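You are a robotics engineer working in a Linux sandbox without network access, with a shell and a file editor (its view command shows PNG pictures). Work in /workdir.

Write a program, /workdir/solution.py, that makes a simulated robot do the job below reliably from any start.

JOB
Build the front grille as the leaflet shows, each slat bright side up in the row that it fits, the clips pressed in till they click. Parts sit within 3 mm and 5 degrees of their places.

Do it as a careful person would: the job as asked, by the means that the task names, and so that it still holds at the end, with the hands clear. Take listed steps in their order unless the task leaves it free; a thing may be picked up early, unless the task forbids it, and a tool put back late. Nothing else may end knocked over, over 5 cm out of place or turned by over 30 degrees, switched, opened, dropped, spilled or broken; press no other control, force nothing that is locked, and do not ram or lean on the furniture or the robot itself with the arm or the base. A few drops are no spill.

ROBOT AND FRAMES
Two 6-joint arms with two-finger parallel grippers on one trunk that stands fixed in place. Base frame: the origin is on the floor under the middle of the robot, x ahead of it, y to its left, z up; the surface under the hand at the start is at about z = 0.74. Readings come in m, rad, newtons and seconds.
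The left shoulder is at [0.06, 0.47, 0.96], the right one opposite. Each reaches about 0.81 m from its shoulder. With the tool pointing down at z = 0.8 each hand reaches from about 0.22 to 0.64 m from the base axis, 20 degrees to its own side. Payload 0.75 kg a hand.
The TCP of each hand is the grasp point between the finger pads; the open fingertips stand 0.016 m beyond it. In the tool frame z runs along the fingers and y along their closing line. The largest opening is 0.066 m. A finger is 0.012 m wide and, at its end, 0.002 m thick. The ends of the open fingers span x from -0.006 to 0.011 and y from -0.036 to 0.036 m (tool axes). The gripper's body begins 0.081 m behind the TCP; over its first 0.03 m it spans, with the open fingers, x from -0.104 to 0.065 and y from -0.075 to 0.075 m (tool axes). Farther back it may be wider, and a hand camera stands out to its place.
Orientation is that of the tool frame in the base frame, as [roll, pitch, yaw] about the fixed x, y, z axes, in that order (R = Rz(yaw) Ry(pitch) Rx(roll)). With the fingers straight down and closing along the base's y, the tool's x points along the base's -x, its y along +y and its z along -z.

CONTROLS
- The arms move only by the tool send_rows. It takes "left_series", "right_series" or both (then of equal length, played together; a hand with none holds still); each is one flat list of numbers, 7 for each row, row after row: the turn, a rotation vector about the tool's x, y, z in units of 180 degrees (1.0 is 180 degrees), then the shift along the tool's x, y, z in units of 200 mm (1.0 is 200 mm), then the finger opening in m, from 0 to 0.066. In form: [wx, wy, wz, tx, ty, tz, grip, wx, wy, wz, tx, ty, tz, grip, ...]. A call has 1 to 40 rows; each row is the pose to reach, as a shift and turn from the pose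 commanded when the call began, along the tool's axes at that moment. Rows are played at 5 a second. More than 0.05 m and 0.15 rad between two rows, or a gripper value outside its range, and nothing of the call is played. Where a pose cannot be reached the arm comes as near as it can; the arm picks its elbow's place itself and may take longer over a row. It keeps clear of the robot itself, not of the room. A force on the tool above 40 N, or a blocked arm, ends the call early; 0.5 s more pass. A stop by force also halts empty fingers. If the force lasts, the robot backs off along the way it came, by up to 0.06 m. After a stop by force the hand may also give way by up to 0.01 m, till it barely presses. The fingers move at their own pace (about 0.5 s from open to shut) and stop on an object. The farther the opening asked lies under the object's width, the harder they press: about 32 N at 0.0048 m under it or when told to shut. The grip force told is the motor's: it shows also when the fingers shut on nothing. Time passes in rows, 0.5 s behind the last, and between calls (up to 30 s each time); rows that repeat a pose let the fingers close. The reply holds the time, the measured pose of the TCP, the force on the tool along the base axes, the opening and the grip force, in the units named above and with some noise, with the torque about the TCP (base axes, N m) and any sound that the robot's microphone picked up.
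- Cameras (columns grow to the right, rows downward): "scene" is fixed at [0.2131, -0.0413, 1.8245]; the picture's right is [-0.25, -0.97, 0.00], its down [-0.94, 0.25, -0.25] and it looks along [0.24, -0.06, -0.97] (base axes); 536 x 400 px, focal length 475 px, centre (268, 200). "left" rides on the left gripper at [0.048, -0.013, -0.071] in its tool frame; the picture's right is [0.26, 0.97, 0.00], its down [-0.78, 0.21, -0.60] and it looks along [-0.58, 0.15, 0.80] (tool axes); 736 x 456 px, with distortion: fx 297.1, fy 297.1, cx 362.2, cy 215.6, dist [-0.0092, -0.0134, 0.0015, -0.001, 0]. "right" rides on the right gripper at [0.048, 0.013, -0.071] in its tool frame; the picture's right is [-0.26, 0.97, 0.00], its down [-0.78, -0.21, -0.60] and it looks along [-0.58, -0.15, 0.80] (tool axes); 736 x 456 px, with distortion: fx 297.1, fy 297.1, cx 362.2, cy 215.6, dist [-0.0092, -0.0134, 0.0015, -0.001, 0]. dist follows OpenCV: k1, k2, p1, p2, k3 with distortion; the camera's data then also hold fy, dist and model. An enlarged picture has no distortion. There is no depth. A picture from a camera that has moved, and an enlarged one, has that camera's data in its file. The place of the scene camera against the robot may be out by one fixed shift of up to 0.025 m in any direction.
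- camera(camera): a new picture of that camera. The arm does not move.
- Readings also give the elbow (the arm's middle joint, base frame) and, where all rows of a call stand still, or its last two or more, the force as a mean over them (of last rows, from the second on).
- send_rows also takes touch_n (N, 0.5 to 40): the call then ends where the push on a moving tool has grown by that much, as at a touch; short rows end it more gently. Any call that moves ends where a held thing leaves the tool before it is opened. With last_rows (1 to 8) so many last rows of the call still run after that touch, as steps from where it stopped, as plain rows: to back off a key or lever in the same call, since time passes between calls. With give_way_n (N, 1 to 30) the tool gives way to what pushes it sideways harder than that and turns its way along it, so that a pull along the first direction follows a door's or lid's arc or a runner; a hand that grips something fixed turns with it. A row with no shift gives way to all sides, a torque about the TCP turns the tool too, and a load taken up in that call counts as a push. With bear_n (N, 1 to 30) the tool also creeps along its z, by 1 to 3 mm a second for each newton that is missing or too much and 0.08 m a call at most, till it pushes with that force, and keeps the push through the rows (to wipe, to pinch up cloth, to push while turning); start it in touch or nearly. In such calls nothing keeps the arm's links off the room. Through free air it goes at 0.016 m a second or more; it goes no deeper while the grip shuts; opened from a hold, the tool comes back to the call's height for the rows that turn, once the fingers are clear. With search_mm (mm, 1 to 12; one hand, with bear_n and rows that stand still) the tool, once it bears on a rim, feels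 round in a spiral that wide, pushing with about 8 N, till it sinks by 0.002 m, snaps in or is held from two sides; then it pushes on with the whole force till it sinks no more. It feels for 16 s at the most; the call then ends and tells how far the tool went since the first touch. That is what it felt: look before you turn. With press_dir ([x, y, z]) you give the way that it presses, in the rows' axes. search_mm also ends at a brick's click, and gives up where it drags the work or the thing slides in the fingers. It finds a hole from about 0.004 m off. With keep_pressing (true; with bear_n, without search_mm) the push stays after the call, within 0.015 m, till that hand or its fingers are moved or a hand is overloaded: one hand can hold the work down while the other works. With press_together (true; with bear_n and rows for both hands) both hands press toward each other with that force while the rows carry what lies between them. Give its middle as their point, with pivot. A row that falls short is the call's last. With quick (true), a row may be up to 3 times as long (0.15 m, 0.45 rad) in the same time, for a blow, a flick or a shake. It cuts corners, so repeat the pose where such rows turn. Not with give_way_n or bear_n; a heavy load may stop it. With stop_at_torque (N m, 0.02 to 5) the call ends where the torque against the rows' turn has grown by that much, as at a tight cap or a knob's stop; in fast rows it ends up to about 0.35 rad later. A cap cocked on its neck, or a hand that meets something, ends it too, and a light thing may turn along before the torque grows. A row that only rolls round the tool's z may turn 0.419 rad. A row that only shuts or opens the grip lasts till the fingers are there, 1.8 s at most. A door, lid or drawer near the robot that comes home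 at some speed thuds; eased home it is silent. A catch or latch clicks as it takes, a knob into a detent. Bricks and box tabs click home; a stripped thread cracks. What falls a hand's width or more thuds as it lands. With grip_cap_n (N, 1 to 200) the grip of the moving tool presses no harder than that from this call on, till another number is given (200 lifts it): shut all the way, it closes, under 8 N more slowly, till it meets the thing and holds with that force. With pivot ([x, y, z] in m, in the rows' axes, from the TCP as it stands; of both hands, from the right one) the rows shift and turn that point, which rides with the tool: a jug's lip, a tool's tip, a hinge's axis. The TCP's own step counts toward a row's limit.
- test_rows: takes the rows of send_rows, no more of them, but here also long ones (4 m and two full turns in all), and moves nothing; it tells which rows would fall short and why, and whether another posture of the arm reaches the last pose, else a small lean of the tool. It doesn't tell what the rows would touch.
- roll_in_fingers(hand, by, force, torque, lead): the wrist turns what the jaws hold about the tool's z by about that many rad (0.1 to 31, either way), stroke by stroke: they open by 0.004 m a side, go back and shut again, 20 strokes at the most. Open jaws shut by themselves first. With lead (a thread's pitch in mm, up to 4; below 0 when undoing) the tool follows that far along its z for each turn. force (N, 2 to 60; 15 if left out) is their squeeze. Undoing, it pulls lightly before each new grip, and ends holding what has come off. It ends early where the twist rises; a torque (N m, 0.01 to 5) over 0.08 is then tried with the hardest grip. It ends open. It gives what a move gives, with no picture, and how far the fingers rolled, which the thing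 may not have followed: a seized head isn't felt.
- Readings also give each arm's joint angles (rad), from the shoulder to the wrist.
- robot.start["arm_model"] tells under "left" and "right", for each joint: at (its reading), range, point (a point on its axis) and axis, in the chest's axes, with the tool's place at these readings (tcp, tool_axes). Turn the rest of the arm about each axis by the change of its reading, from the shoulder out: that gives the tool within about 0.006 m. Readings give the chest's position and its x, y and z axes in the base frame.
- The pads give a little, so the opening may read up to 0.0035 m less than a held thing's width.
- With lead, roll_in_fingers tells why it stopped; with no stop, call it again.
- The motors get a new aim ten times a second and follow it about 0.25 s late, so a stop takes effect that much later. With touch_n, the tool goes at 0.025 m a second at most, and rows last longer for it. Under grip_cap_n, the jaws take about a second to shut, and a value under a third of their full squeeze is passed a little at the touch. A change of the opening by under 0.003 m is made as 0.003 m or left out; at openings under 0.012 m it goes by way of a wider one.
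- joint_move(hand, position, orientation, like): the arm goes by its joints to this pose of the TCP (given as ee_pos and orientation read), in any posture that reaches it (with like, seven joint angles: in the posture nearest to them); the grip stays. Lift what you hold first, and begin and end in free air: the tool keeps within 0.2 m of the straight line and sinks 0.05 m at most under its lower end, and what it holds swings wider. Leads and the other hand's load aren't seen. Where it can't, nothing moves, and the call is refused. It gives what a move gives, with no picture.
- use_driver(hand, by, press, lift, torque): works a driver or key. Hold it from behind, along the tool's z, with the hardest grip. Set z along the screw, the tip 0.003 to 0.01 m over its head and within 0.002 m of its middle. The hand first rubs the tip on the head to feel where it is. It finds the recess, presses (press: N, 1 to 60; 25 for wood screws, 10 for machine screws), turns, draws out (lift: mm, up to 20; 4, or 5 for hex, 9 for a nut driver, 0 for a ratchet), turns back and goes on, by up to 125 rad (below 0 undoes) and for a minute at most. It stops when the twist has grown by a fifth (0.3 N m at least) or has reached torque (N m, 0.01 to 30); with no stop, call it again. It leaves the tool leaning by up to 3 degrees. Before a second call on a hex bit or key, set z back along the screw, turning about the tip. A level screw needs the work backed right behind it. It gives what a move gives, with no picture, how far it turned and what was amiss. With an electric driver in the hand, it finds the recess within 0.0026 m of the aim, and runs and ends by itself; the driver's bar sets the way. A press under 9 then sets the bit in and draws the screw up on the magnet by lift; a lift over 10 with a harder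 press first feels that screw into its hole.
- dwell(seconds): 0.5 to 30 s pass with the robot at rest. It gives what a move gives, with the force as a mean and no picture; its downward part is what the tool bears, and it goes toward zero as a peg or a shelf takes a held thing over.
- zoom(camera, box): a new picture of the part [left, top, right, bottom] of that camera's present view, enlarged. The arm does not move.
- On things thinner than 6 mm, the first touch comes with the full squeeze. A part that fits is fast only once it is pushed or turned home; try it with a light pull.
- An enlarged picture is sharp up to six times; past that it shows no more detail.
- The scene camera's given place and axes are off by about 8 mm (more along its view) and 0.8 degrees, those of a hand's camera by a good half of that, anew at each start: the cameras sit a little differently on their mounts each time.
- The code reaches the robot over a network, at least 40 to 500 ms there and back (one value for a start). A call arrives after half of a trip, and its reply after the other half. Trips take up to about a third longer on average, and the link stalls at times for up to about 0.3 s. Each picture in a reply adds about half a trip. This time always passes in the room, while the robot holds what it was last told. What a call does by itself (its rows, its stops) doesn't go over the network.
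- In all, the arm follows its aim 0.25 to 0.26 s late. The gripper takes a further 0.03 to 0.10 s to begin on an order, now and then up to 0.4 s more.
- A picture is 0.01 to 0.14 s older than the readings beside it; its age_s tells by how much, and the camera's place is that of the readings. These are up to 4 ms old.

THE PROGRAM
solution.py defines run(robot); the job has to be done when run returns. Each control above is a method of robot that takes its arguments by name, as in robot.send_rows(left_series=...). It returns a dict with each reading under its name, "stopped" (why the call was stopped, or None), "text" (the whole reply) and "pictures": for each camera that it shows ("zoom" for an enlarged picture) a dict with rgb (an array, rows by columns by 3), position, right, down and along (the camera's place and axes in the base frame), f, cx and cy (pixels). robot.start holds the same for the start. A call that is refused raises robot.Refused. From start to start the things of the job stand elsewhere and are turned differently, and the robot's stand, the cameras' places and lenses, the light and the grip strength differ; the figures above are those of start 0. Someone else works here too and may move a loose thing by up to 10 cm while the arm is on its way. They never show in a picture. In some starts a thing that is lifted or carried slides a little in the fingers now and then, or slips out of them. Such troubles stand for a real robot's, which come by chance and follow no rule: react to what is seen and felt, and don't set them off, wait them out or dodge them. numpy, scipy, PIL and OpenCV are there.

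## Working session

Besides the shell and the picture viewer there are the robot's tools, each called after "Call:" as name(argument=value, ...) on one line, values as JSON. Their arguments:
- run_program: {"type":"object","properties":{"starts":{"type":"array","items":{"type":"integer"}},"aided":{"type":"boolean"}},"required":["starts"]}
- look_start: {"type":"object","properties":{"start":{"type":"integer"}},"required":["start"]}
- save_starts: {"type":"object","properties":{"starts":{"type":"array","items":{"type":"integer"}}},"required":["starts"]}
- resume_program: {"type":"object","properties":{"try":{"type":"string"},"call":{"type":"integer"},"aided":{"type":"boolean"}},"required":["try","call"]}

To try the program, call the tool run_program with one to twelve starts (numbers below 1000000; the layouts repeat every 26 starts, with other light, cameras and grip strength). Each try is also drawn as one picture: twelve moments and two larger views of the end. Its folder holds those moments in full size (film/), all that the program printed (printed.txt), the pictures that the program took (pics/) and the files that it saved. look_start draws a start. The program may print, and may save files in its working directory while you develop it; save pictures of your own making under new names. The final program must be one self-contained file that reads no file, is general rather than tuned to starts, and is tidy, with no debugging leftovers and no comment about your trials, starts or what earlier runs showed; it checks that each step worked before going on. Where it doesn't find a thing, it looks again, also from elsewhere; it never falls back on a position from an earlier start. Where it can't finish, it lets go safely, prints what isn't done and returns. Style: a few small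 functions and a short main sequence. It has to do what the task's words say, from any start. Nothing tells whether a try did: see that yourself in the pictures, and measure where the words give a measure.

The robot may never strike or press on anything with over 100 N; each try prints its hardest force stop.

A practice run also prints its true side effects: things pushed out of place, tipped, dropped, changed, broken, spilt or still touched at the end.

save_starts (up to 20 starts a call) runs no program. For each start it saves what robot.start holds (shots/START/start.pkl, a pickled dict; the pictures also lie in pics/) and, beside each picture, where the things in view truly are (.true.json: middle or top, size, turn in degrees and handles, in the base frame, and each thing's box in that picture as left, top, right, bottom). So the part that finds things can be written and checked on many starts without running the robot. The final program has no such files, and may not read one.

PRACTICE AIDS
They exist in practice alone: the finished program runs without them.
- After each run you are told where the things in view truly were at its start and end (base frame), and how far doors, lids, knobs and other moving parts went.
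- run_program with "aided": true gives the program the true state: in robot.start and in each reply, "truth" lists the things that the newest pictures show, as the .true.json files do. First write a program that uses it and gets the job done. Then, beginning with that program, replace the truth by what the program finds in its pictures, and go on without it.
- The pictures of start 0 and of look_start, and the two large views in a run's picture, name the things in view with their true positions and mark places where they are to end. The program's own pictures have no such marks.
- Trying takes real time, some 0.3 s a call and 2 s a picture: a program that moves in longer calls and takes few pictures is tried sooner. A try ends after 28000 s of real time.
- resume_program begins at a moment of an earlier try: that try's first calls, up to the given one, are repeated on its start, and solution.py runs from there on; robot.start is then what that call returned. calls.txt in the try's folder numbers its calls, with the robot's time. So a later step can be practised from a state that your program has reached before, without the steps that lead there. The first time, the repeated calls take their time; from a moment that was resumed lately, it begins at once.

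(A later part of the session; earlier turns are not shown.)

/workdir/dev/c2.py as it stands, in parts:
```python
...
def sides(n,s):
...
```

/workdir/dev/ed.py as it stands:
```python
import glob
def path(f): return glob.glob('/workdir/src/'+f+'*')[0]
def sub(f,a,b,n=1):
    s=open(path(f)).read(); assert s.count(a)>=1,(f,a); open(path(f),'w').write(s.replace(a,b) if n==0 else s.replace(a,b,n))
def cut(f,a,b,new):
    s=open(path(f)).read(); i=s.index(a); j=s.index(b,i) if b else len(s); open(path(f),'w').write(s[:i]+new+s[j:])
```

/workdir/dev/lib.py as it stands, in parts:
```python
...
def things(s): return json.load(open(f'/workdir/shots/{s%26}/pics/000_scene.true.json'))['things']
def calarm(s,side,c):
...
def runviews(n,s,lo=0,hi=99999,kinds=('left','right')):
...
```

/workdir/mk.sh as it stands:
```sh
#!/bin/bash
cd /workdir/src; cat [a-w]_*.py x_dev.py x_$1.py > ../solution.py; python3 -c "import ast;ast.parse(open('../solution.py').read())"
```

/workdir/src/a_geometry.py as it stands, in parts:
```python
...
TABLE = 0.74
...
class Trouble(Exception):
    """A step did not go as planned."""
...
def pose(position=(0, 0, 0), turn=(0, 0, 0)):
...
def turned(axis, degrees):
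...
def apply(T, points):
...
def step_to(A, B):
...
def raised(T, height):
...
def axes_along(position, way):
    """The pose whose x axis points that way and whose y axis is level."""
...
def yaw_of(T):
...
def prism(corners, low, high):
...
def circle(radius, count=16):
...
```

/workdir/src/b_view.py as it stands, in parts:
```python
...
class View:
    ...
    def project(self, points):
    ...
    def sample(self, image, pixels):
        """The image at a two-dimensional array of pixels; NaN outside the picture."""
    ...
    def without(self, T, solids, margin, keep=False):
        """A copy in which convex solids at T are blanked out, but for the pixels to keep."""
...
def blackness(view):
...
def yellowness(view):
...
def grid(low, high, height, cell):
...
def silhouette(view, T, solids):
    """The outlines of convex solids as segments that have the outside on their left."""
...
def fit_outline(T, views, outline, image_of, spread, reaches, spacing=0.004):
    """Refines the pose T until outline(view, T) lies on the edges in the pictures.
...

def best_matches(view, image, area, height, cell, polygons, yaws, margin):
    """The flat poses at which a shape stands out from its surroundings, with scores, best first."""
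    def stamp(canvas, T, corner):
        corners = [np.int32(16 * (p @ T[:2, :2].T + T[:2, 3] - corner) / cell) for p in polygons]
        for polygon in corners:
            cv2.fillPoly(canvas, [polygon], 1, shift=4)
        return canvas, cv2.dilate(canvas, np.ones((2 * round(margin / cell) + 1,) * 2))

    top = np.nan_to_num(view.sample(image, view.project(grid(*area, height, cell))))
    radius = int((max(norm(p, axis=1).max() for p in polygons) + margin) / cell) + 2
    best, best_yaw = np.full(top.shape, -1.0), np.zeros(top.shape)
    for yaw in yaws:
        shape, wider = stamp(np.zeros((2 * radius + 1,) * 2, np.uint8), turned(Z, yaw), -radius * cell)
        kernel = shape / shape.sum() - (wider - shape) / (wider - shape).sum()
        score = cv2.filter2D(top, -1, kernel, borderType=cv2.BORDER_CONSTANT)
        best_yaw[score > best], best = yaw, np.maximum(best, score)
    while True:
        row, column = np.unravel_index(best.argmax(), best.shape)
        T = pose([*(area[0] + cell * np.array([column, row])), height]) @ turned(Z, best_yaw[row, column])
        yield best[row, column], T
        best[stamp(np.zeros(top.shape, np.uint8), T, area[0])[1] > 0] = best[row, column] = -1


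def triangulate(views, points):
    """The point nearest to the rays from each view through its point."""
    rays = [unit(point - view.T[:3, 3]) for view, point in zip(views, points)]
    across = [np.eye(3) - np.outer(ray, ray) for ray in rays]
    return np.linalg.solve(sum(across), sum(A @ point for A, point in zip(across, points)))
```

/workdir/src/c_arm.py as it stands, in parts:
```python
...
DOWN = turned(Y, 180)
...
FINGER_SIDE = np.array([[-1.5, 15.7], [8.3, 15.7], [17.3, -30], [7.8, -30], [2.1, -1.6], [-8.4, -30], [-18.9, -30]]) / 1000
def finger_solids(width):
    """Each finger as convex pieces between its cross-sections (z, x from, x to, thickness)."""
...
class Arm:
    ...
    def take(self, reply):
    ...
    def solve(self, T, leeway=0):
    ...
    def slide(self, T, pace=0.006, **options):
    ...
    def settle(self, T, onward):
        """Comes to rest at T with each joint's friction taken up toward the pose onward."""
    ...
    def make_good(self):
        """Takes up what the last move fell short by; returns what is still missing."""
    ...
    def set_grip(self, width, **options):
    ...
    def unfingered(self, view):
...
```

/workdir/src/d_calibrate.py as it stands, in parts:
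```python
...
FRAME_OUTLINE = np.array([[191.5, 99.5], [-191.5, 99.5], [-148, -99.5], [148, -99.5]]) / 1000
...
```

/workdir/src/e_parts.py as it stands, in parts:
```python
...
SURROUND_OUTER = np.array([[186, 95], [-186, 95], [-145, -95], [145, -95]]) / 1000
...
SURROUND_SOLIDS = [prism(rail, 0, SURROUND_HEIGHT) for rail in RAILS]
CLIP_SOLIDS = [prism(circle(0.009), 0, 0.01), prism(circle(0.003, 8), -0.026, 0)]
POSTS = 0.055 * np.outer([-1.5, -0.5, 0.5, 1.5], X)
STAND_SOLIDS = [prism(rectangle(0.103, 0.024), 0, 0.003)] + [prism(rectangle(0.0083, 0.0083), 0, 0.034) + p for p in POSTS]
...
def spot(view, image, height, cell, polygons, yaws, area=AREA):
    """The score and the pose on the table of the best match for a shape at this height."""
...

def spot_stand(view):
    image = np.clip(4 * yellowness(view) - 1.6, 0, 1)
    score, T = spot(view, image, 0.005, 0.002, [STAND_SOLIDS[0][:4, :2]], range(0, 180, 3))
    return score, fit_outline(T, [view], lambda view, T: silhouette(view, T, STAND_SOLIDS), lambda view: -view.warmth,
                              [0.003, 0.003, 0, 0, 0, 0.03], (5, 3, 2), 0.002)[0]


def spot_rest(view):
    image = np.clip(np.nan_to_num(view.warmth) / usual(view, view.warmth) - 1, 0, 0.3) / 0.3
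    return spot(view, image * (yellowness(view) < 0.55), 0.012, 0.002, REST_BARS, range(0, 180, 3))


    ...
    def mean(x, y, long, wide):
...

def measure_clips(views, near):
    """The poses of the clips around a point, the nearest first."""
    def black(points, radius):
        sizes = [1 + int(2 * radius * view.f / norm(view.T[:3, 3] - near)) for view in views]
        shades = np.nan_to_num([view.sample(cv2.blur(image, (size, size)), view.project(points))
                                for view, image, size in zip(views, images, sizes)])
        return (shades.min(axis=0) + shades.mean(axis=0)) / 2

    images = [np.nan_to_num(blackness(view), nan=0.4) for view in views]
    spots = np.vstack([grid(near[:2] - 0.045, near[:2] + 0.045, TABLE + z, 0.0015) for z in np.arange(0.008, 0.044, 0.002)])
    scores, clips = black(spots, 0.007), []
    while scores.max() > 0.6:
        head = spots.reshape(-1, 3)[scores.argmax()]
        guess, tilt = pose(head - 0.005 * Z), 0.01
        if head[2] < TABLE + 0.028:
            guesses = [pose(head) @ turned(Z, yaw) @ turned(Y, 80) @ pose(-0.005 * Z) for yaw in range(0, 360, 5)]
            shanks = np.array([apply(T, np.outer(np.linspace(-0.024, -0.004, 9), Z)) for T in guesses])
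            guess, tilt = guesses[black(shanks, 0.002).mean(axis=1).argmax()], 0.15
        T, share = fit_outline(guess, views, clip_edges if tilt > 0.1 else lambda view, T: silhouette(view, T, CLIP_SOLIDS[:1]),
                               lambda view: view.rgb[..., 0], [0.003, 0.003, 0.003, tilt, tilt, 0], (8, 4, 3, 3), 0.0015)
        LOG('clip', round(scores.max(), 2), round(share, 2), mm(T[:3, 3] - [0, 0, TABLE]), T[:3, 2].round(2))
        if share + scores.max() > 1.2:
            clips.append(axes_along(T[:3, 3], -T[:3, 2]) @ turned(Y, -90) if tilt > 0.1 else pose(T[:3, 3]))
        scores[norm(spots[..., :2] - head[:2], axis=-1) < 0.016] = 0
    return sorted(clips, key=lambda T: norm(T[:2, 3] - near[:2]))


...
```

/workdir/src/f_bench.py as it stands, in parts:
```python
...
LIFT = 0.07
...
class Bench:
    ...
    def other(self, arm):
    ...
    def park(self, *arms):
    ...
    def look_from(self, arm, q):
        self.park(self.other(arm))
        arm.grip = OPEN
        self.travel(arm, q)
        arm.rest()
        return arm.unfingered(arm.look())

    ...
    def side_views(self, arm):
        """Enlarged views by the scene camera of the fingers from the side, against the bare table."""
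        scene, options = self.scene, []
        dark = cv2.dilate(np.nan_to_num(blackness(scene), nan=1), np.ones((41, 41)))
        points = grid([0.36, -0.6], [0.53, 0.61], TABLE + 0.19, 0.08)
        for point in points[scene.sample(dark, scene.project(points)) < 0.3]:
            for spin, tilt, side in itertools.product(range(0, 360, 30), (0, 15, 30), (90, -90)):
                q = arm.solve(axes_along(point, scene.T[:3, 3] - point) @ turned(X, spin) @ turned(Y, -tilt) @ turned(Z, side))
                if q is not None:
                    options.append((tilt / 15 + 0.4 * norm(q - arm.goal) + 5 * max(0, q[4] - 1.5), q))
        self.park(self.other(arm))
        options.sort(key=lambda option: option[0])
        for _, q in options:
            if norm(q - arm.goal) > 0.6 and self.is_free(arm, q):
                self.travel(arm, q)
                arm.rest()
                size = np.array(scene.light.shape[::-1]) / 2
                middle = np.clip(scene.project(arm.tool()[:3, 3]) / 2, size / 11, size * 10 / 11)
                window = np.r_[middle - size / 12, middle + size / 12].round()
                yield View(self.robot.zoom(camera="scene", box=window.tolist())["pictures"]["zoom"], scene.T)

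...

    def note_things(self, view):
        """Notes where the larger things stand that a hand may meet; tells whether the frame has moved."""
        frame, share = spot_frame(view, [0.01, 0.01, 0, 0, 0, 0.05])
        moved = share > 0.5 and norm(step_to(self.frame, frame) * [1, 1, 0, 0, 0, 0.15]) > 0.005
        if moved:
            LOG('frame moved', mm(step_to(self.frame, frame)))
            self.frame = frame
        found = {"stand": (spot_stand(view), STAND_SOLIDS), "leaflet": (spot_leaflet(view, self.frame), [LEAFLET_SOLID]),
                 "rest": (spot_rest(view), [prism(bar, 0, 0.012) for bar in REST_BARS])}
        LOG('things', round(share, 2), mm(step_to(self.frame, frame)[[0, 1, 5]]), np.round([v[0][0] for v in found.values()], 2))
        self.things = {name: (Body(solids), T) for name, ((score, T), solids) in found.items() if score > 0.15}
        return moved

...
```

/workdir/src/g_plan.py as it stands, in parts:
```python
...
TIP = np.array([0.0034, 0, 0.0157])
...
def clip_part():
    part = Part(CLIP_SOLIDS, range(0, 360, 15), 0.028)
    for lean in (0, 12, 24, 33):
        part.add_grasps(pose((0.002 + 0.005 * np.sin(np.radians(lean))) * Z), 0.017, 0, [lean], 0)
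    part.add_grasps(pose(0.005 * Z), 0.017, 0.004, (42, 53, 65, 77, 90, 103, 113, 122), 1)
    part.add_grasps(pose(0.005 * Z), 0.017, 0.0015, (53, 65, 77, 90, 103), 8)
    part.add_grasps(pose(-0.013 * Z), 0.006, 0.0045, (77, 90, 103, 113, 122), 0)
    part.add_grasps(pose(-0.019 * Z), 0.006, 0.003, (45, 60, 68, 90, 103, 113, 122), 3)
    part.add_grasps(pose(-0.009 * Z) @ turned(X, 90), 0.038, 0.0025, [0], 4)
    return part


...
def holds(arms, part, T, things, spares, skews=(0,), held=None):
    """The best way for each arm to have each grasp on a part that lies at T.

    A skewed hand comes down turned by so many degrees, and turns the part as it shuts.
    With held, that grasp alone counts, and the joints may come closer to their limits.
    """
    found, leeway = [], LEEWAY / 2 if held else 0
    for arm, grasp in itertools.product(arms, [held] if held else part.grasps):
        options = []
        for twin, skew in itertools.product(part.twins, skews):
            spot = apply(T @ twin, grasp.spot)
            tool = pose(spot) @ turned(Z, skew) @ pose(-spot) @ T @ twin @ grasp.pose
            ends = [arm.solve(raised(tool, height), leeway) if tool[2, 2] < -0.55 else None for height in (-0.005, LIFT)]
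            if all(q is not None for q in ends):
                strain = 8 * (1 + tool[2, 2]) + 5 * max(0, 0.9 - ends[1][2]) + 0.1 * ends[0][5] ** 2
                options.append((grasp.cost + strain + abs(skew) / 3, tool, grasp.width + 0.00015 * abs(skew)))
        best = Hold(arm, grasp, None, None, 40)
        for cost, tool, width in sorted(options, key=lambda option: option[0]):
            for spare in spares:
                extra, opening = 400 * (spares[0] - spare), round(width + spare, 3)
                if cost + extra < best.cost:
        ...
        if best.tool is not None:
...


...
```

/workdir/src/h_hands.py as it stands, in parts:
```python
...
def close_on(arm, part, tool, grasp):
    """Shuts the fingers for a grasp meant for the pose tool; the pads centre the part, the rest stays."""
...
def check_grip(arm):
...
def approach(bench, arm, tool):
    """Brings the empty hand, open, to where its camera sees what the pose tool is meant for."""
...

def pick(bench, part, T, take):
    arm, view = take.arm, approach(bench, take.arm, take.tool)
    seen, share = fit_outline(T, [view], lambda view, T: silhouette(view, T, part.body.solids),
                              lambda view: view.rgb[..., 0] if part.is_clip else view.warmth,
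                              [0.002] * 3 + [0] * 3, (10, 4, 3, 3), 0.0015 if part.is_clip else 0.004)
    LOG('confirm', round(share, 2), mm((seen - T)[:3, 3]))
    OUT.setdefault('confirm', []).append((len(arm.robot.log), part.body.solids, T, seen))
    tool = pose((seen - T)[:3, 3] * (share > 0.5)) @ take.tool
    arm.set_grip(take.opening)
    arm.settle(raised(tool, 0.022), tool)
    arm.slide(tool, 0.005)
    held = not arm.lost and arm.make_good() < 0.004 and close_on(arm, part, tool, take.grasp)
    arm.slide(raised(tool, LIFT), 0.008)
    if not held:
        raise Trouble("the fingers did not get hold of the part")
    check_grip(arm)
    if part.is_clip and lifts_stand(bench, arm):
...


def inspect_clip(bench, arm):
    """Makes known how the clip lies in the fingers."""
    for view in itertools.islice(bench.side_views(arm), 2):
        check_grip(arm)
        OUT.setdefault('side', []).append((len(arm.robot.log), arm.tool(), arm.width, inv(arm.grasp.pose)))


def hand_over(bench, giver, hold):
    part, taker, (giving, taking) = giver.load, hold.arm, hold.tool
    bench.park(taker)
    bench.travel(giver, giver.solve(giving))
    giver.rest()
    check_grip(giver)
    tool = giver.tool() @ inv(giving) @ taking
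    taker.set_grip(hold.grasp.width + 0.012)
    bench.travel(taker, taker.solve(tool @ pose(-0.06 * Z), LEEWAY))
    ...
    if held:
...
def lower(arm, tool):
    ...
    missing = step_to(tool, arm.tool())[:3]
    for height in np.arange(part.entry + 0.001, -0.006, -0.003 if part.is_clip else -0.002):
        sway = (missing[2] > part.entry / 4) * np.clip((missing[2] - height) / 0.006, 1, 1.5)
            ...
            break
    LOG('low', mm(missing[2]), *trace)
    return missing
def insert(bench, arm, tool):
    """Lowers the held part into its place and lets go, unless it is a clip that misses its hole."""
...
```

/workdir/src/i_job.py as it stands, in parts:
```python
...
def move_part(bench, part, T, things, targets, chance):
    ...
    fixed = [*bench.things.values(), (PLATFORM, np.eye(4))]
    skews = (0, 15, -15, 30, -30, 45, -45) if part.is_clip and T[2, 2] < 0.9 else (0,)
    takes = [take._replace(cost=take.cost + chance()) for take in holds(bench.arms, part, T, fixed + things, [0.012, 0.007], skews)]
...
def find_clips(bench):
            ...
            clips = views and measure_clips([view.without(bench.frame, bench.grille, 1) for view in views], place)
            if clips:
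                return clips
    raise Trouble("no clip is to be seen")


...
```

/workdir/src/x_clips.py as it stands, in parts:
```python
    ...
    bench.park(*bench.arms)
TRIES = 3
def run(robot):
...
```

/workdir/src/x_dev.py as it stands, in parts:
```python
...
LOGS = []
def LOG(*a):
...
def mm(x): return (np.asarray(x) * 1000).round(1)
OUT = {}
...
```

View /workdir/tmp/m.png

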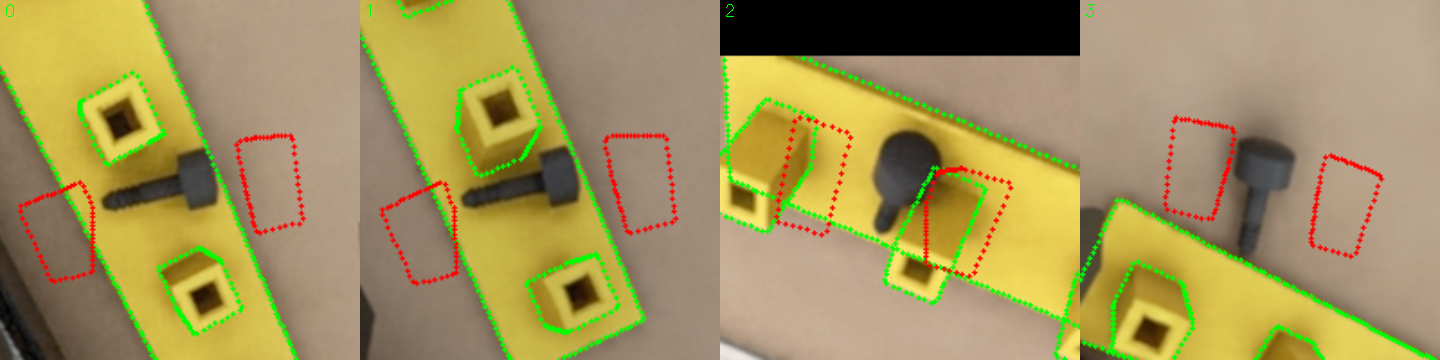

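```bash
cd /workdir && python3 - <<'E'
import sys; sys.path.insert(0,'dev')
from ed import *
sub('e_',"CLIP_SOLIDS = [prism(circle(0.009), 0, 0.01), prism(circle(0.003, 8), -0.026, 0)]","CLIP_SOLIDS = [prism(circle(0.0087), 0, 0.0098), prism(circle(0.0031, 8), -0.026, 0)]")
cut('e_',"def measure_clips(",None,'''def redness(view):
    return view.rgb[..., 0]


def measure_clips(views, near):
    """The poses of the clips around a point, the nearest first."""
    def black(points, radius):
        sizes = [1 + int(2 * radius * view.f / norm(view.T[:3, 3] - near)) for view in views]
        shades = np.nan_to_num([view.sample(cv2.blur(image, (size, size)), view.project(points))
                                for view, image, size in zip(views, images, sizes)])
        return (shades.min(axis=0) + shades.mean(axis=0)) / 2

    def fit(guess, outline, tilt):
        return fit_outline(guess @ pose(-0.005 * Z), views, outline, redness, [0.003] * 3 + [tilt, tilt, 0], (8, 4, 3, 3), 0.0015)

    images = [np.nan_to_num(blackness(view), nan=0.4) for view in views]
    spots = np.vstack([grid(near[:2] - 0.045, near[:2] + 0.045, TABLE + z, 0.0015) for z in np.arange(0.006, 0.044, 0.002)])
    scores, clips = black(spots, 0.007), []
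    while scores.max() > 0.6:
        head = spots.reshape(-1, 3)[scores.argmax()]
        if head[2] > TABLE + 0.028:
            T, share = fit(pose(head), lambda view, T: silhouette(view, T, CLIP_SOLIDS[:1]), 0)
        else:
            lying = [pose(head) @ turned(Z, yaw) @ turned(Y, 80) for yaw in range(0, 360, 5)]
            shanks = np.array([apply(T, np.outer(np.linspace(-0.029, -0.009, 9), Z)) for T in lying])
            T, share = max(fit(lying[black(shanks, 0.002).mean(axis=1).argmax()], clip_edges, 0.15),
                           fit(pose(head) @ DOWN, clip_edges, 0.03), key=lambda option: option[1])
        LOG('clip', round(scores.max(), 2), round(share, 2), mm(T[:3, 3] - [0, 0, TABLE]), T[:3, 2].round(2))
        if share + scores.max() > 1.2:
            clips.append(axes_along(T[:3, 3], -T[:3, 2]) @ turned(Y, -90) if abs(T[2, 2]) < 0.9 else T)
        scores[norm(spots[..., :2] - head[:2], axis=-1) < 0.016] = 0
    return sorted(clips, key=lambda T: norm(T[:2, 3] - near[:2]))


def measure_held(view, tool, held):
    """Where a clip lies in the fingers, from a side view; None if the view does not show it."""
    def match(image, polygons, cell, yaws):
        return next(best_matches(view, image, np.array([[-0.06] * 2, [0.06] * 2]), 0, cell, polygons, yaws, 0.002))

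    low, high = np.percentile(redness(view), (3, 70))
    dark, side = np.clip(1 - 2 * (redness(view) - low) / (high - low), -0.5, 0.5), turned(X, 90)
    view.T = inv(tool @ side) @ view.T
    clear, fingers = match(dark, [FINGER_SIDE], 0.0002, np.arange(-3, 3.1, 0.5))
    view.T = inv(fingers) @ view.T
    dark[np.isnan(view.without(inv(side), finger_solids(0.01), 2).light)] = 0
    head = side @ pose(apply(inv(side) @ held, 0.005 * Z) * [1, 1, 0])
    shapes = [apply(inv(head) @ held, solid)[:, :2] for solid in CLIP_SOLIDS]
    shapes = [shape[ConvexHull(shape).vertices] for shape in shapes]
    rough = np.degrees(yaw_of(match(dark, shapes, 0.0006, range(0, 360, 4))[1]))
    score, seen = match(dark, shapes, 0.0002, rough + np.arange(-4, 4.1, 0.5))
    LOG('held', round(clear, 2), round(score, 2), mm(step_to(inv(side) @ head, seen)[:2]), round(np.degrees(yaw_of(seen))), mm(fingers[:2, 3]))
    if clear > 0.55 and score > 0.35 and norm(apply(side, seen[:3, 3]) - TIP) < 0.03:
        return side @ seen @ inv(head) @ held
''')
cut('f_',"        scene, options = self.scene, []\n        dark","        self.park(self.other(arm))\n        options.sort",'''        scene, options = self.scene, []
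        points = grid([0.36, -0.6], [0.53, 0.61], TABLE + 0.19, 0.08).reshape(-1, 3)
        around = scene.project(points[:, None] + grid([-0.05] * 2, [0.05] * 2, 0, 0.005).reshape(-1, 3))
        clutter = np.nan_to_num(scene.sample(blackness(scene), around), nan=1).mean(axis=1)
        for (point, share), spin, side in itertools.product(zip(points, clutter), range(0, 360, 20), (90, -90)):
            q = arm.solve(axes_along(point, scene.T[:3, 3] - point) @ turned(X, spin) @ turned(Z, side))
            if q is not None:
                options.append((10 * share ** 0.5 + 0.4 * norm(q - arm.goal) + 5 * max(0, q[4] - 1.5), q))
''')
sub('g_',"+ abs(skew) / 3, tool","+ 6 * bool(skew) + abs(skew) / 5, tool")
sub('g_',"range(0, 360, 15), 0.028)","range(0, 360, 15), 0.028, (0.0014, 0.0014))")
sub('g_',"0.006, 0.0045, (77, 90, 103, 113, 122), 0)","0.0066, 0.0045, (77, 90, 103, 113, 122, 140, 160, 180), 0)")
sub('g_',"0.006, 0.003, (45, 60","0.0066, 0.003, (45, 60")
cut('h_',"def pick(","    arm.slide(raised(tool, LIFT), 0.008)\n    if not held",'''def pick(bench, part, T, take):
    arm, view = take.arm, approach(bench, take.arm, take.tool)
    shift, share = seen_shift(view, T, part.body.solids[:1] if part.is_clip else part.body.solids,
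                              redness if part.is_clip else lambda view: view.warmth)
    LOG('confirm', round(share, 2), mm(shift))
    OUT.setdefault('confirm', []).append((len(arm.robot.log), part.body.solids, T, pose(shift) @ T))
    tool = pose(shift * (share > 0.5)) @ take.tool
    arm.set_grip(take.opening)
    arm.settle(raised(tool, 0.022), tool)
    arm.slide(tool, 0.005)
    short = step_to(tool, arm.tool())[2]
    if short > 0.002:
        arm.slide(raised(tool, short))
    LOG('short', mm(short))
    held = short < 0.006 and not arm.lost and arm.make_good() < 0.004 and close_on(arm, part, tool, take.grasp)
''')
sub('b_',"def best_matches(",'''def seen_shift(view, T, solids, image_of):
    """How far, across the line of sight, the solids are seen from T, and the share of their outline found."""
    sight = axes_along(T[:3, 3], T[:3, 3] - view.T[:3, 3])
    solids = [apply(inv(sight) @ T, corners) for corners in solids]
    seen, share = fit_outline(sight, [view], lambda view, T: silhouette(view, T, solids), image_of,
                              [0, 0.002, 0.002, 0, 0, 0], (10, 4, 3, 3), 0.002)
    return (seen - sight)[:3, 3], share


def best_matches(''')
cut('b_',"\n\ndef triangulate(",None,"")
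cut('h_',"def inspect_clip(","def hand_over(",'''def inspect_clip(bench, arm):
    """Makes known how the clip lies in the fingers."""
    if arm.width > arm.grasp.width:
        raise Trouble("the clip is askew in the fingers")
    for view in itertools.islice(bench.side_views(arm), 3):
        check_grip(arm)
        OUT.setdefault('side', []).append((len(arm.robot.log), arm.tool(), arm.width, inv(arm.grasp.pose)))
        held = measure_held(view, arm.tool(), inv(arm.grasp.pose))
        if held is not None:
            arm.grasp = arm.grasp._replace(pose=inv(held))
            return
    raise Trouble("the clip is not to be seen in the fingers")


''')
cut('h_',"    for height in np.arange(part.entry","    LOG('low'",'''    for height in np.arange(part.entry + 0.001, -0.006, -0.002):
        lag = missing[2] - height
        sway = (missing[2] > part.entry / 4) * (lag > 0.0045 if part.is_clip else np.clip(lag / 0.006, 1, 1.5))
        arm.slide(pose(sway * next(corners) + height * Z) @ tool, 0.003)
        check_grip(arm)
        missing = step_to(tool, arm.tool())[:3]
        trace.append('%.1f,%.1f,%.1f' % tuple(mm(missing @ OUT['frame'][:3, :3] - part.is_clip * height * Z)))
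        if missing[2] - height > (0.012 if not part.is_clip else 0.009 if missing[2] > part.entry / 4 else 0.004):
            break
''')
sub('i_',"""            if clips:
                return clips
""","""            if clips:
                bench.measure_stand(views)
                return clips
""")
sub('f_',"    def note_things(",'''    def measure_stand(self, views):
        if "stand" in self.things:
            body, T = self.things["stand"]
            self.things["stand"] = body, fit_stand(views, T, 9)

    def note_things(''')
cut('e_',"def spot_stand(","def spot_rest(",'''def fit_stand(views, T, reach):
    return fit_outline(T, views, lambda view, T: silhouette(view, T, STAND_SOLIDS), lambda view: -view.warmth,
                       [0.003, 0.003, 0, 0, 0, 0.03], (reach, 3, 2), 0.002)[0]


def spot_stand(view):
    image = np.clip(4 * yellowness(view) - 1.6, 0, 1)
    score, T = spot(view, image, 0.005, 0.002, [STAND_SOLIDS[0][:4, :2]], range(0, 180, 3))
    return score, fit_stand([view], T, 5)


''')
sub('i_',"T[2, 2] < 0.9 else (0,)","abs(T[2, 2]) < 0.9 else (0,)")
E
sed -i 's/TRIES = 3/TRIES = 4/' src/x_clips.py; ./mk.sh clips; cd dev; cat > c6.py <<'E'
from lib import *
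for s in (44,27,36):
    V,o=runviews(33,s)
    for c,solids,T,seen in o['confirm']:
        if len(solids)!=2: continue
        k=next(k for k,v in enumerate(V) if v.call==c); W=[calarm(s,v.side,o['cal'][v.side]).unfingered(v) for v in V[k-3:k+1]]
        n=len(LOGS); C=measure_clips([w.without(o['frame'],[prism(FRAME_OUTLINE,0,0.029),prism(SURROUND_OUTER,0,0.05)],1) for w in W[:3]],T[:3,3])
        sh,share=seen_shift(W[3],C[0],CLIP_SOLIDS[:1],redness); print(s,c,LOGS[n:],mm(sh),round(share,2))
from c2 import sides
for s in (44,):
    for v,tool,w,held in sides(33,s)[::2]: H=measure_held(v,tool,held); print(v.call,mm(w),LOGS[-1],H is not None)
E
python3 c6.py | tr -s ' '
```

```text
44 149 ['clip 1.0 1.0 [582.7 -45.2 33.3] [0. 0. 1.]'] [0.2 0.1 0.2] 1.0
44 184 ['clip 1.0 0.96 [540.5 58.7 32.8] [0. 0. 1.]', 'clip 0.71 0.59 [597.7 52.4 6.6] [-1. 0.01 0.03]'] [-0.2 -0.2 0. ] 1.0
44 251 ['clip 1.0 1.0 [590.7 -38.7 33.6] [0. 0. 1.]'] [0.3 0.1 0.2] 1.0
44 321 ['clip 1.0 0.67 [594. 52.4 10.3] [ 0.01 -0. -1. ]'] [0.4 0.2 0.3] 0.9
44 416 ['clip 1.0 0.61 [533.5 254.7 11.2] [ 0. -0.01 -1. ]'] [-0.2 -0. 0. ] 0.9
44 505 ['clip 0.98 0.64 [567.2 119.1 8.5] [0.66 0.72 0.21]', 'clip 0.76 0.27 [554.3 112.2 2.5] [-0.6 -0.71 -0.36]'] [ 0.1 0.4 -0.1] 0.88
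27 147 ['clip 0.99 0.86 [ 573.7 -101.3 33.2] [0. 0. 1.]', 'clip 0.88 0.63 [584.3 -65.1 13.5] [ 0.97 -0.07 0.25]'] [ 0.1 -0.1 0. ] 1.0
27 216 ['clip 0.96 0.96 [571.3 8.1 33. ] [0. 0. 1.]'] [0.3 0. 0.2] 0.95
27 320 ['clip 0.96 0.79 [582.8 -70.1 13.5] [ 0.96 -0.19 0.23]'] [ 0.4 -0.3 0.1] 0.76
27 348 ['clip 0.97 0.81 [582.9 -70.2 13.5] [ 0.95 -0.19 0.25]'] [0.6 0.1 0.1] 0.81
27 376 ['clip 0.96 0.81 [583.3 -69.5 13.4] [ 0.95 -0.18 0.24]'] [0.4 0.1 0. ] 0.76
36 153 ['clip 1.0 0.99 [627.2 -22.3 33.1] [0. 0. 1.]'] [ 0.6 -0.4 0.3] 1.0
36 187 ['clip 1.0 0.99 [624.6 -24.1 32.9] [0. 0. 1.]'] [ 0.2 -0.1 0.1] 1.0
36 219 ['clip 1.0 0.98 [625.1 -24.9 32.7] [0. 0. 1.]'] [0.5 0.1 0.4] 0.98
195 16.3 held 0.75 0.72 [-0.1 0. ] -1 [0.8 0.4] True
262 16.0 held 0.77 0.73 [-0.6 0.3] 0 [-0.2 -0.4] True
335 17.0 held 0.66 0.46 [0.3 1.4] 110 [0.4 1.8] True
427 16.5 held 0.68 0.53 [-0.6 2.4] -121 [1. 0.4] True
```

```bash
cd /workdir && ls && wc -l src/*.py && cat mk.sh
```

```text
dev
mk.sh
old
pics
runs
shots
solution.py
src
start0
tmp
   126 src/a_geometry.py
   177 src/b_view.py
   186 src/c_arm.py
   173 src/d_calibrate.py
   188 src/e_parts.py
   209 src/f_bench.py
   142 src/g_plan.py
   181 src/h_hands.py
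   194 src/i_job.py
    20 src/x_clips.py
    32 src/x_dev.py
     8 src/x_full.py
    12 src/x_hand.py
    17 src/x_jam.py
    15 src/x_look.py
    50 src/x_noise.py
    24 src/x_rep.py
    21 src/x_res.py
    11 src/x_scene.py
     8 src/x_side.py
    52 src/x_slat.py
    69 src/x_sur.py
    34 src/x_survey.py
    14 src/x_wig.py
  1963 total
#!/bin/bash
cd /workdir/src; cat [a-w]_*.py x_dev.py x_$1.py > ../solution.py; python3 -c "import ast;ast.parse(open('../solution.py').read())"
```

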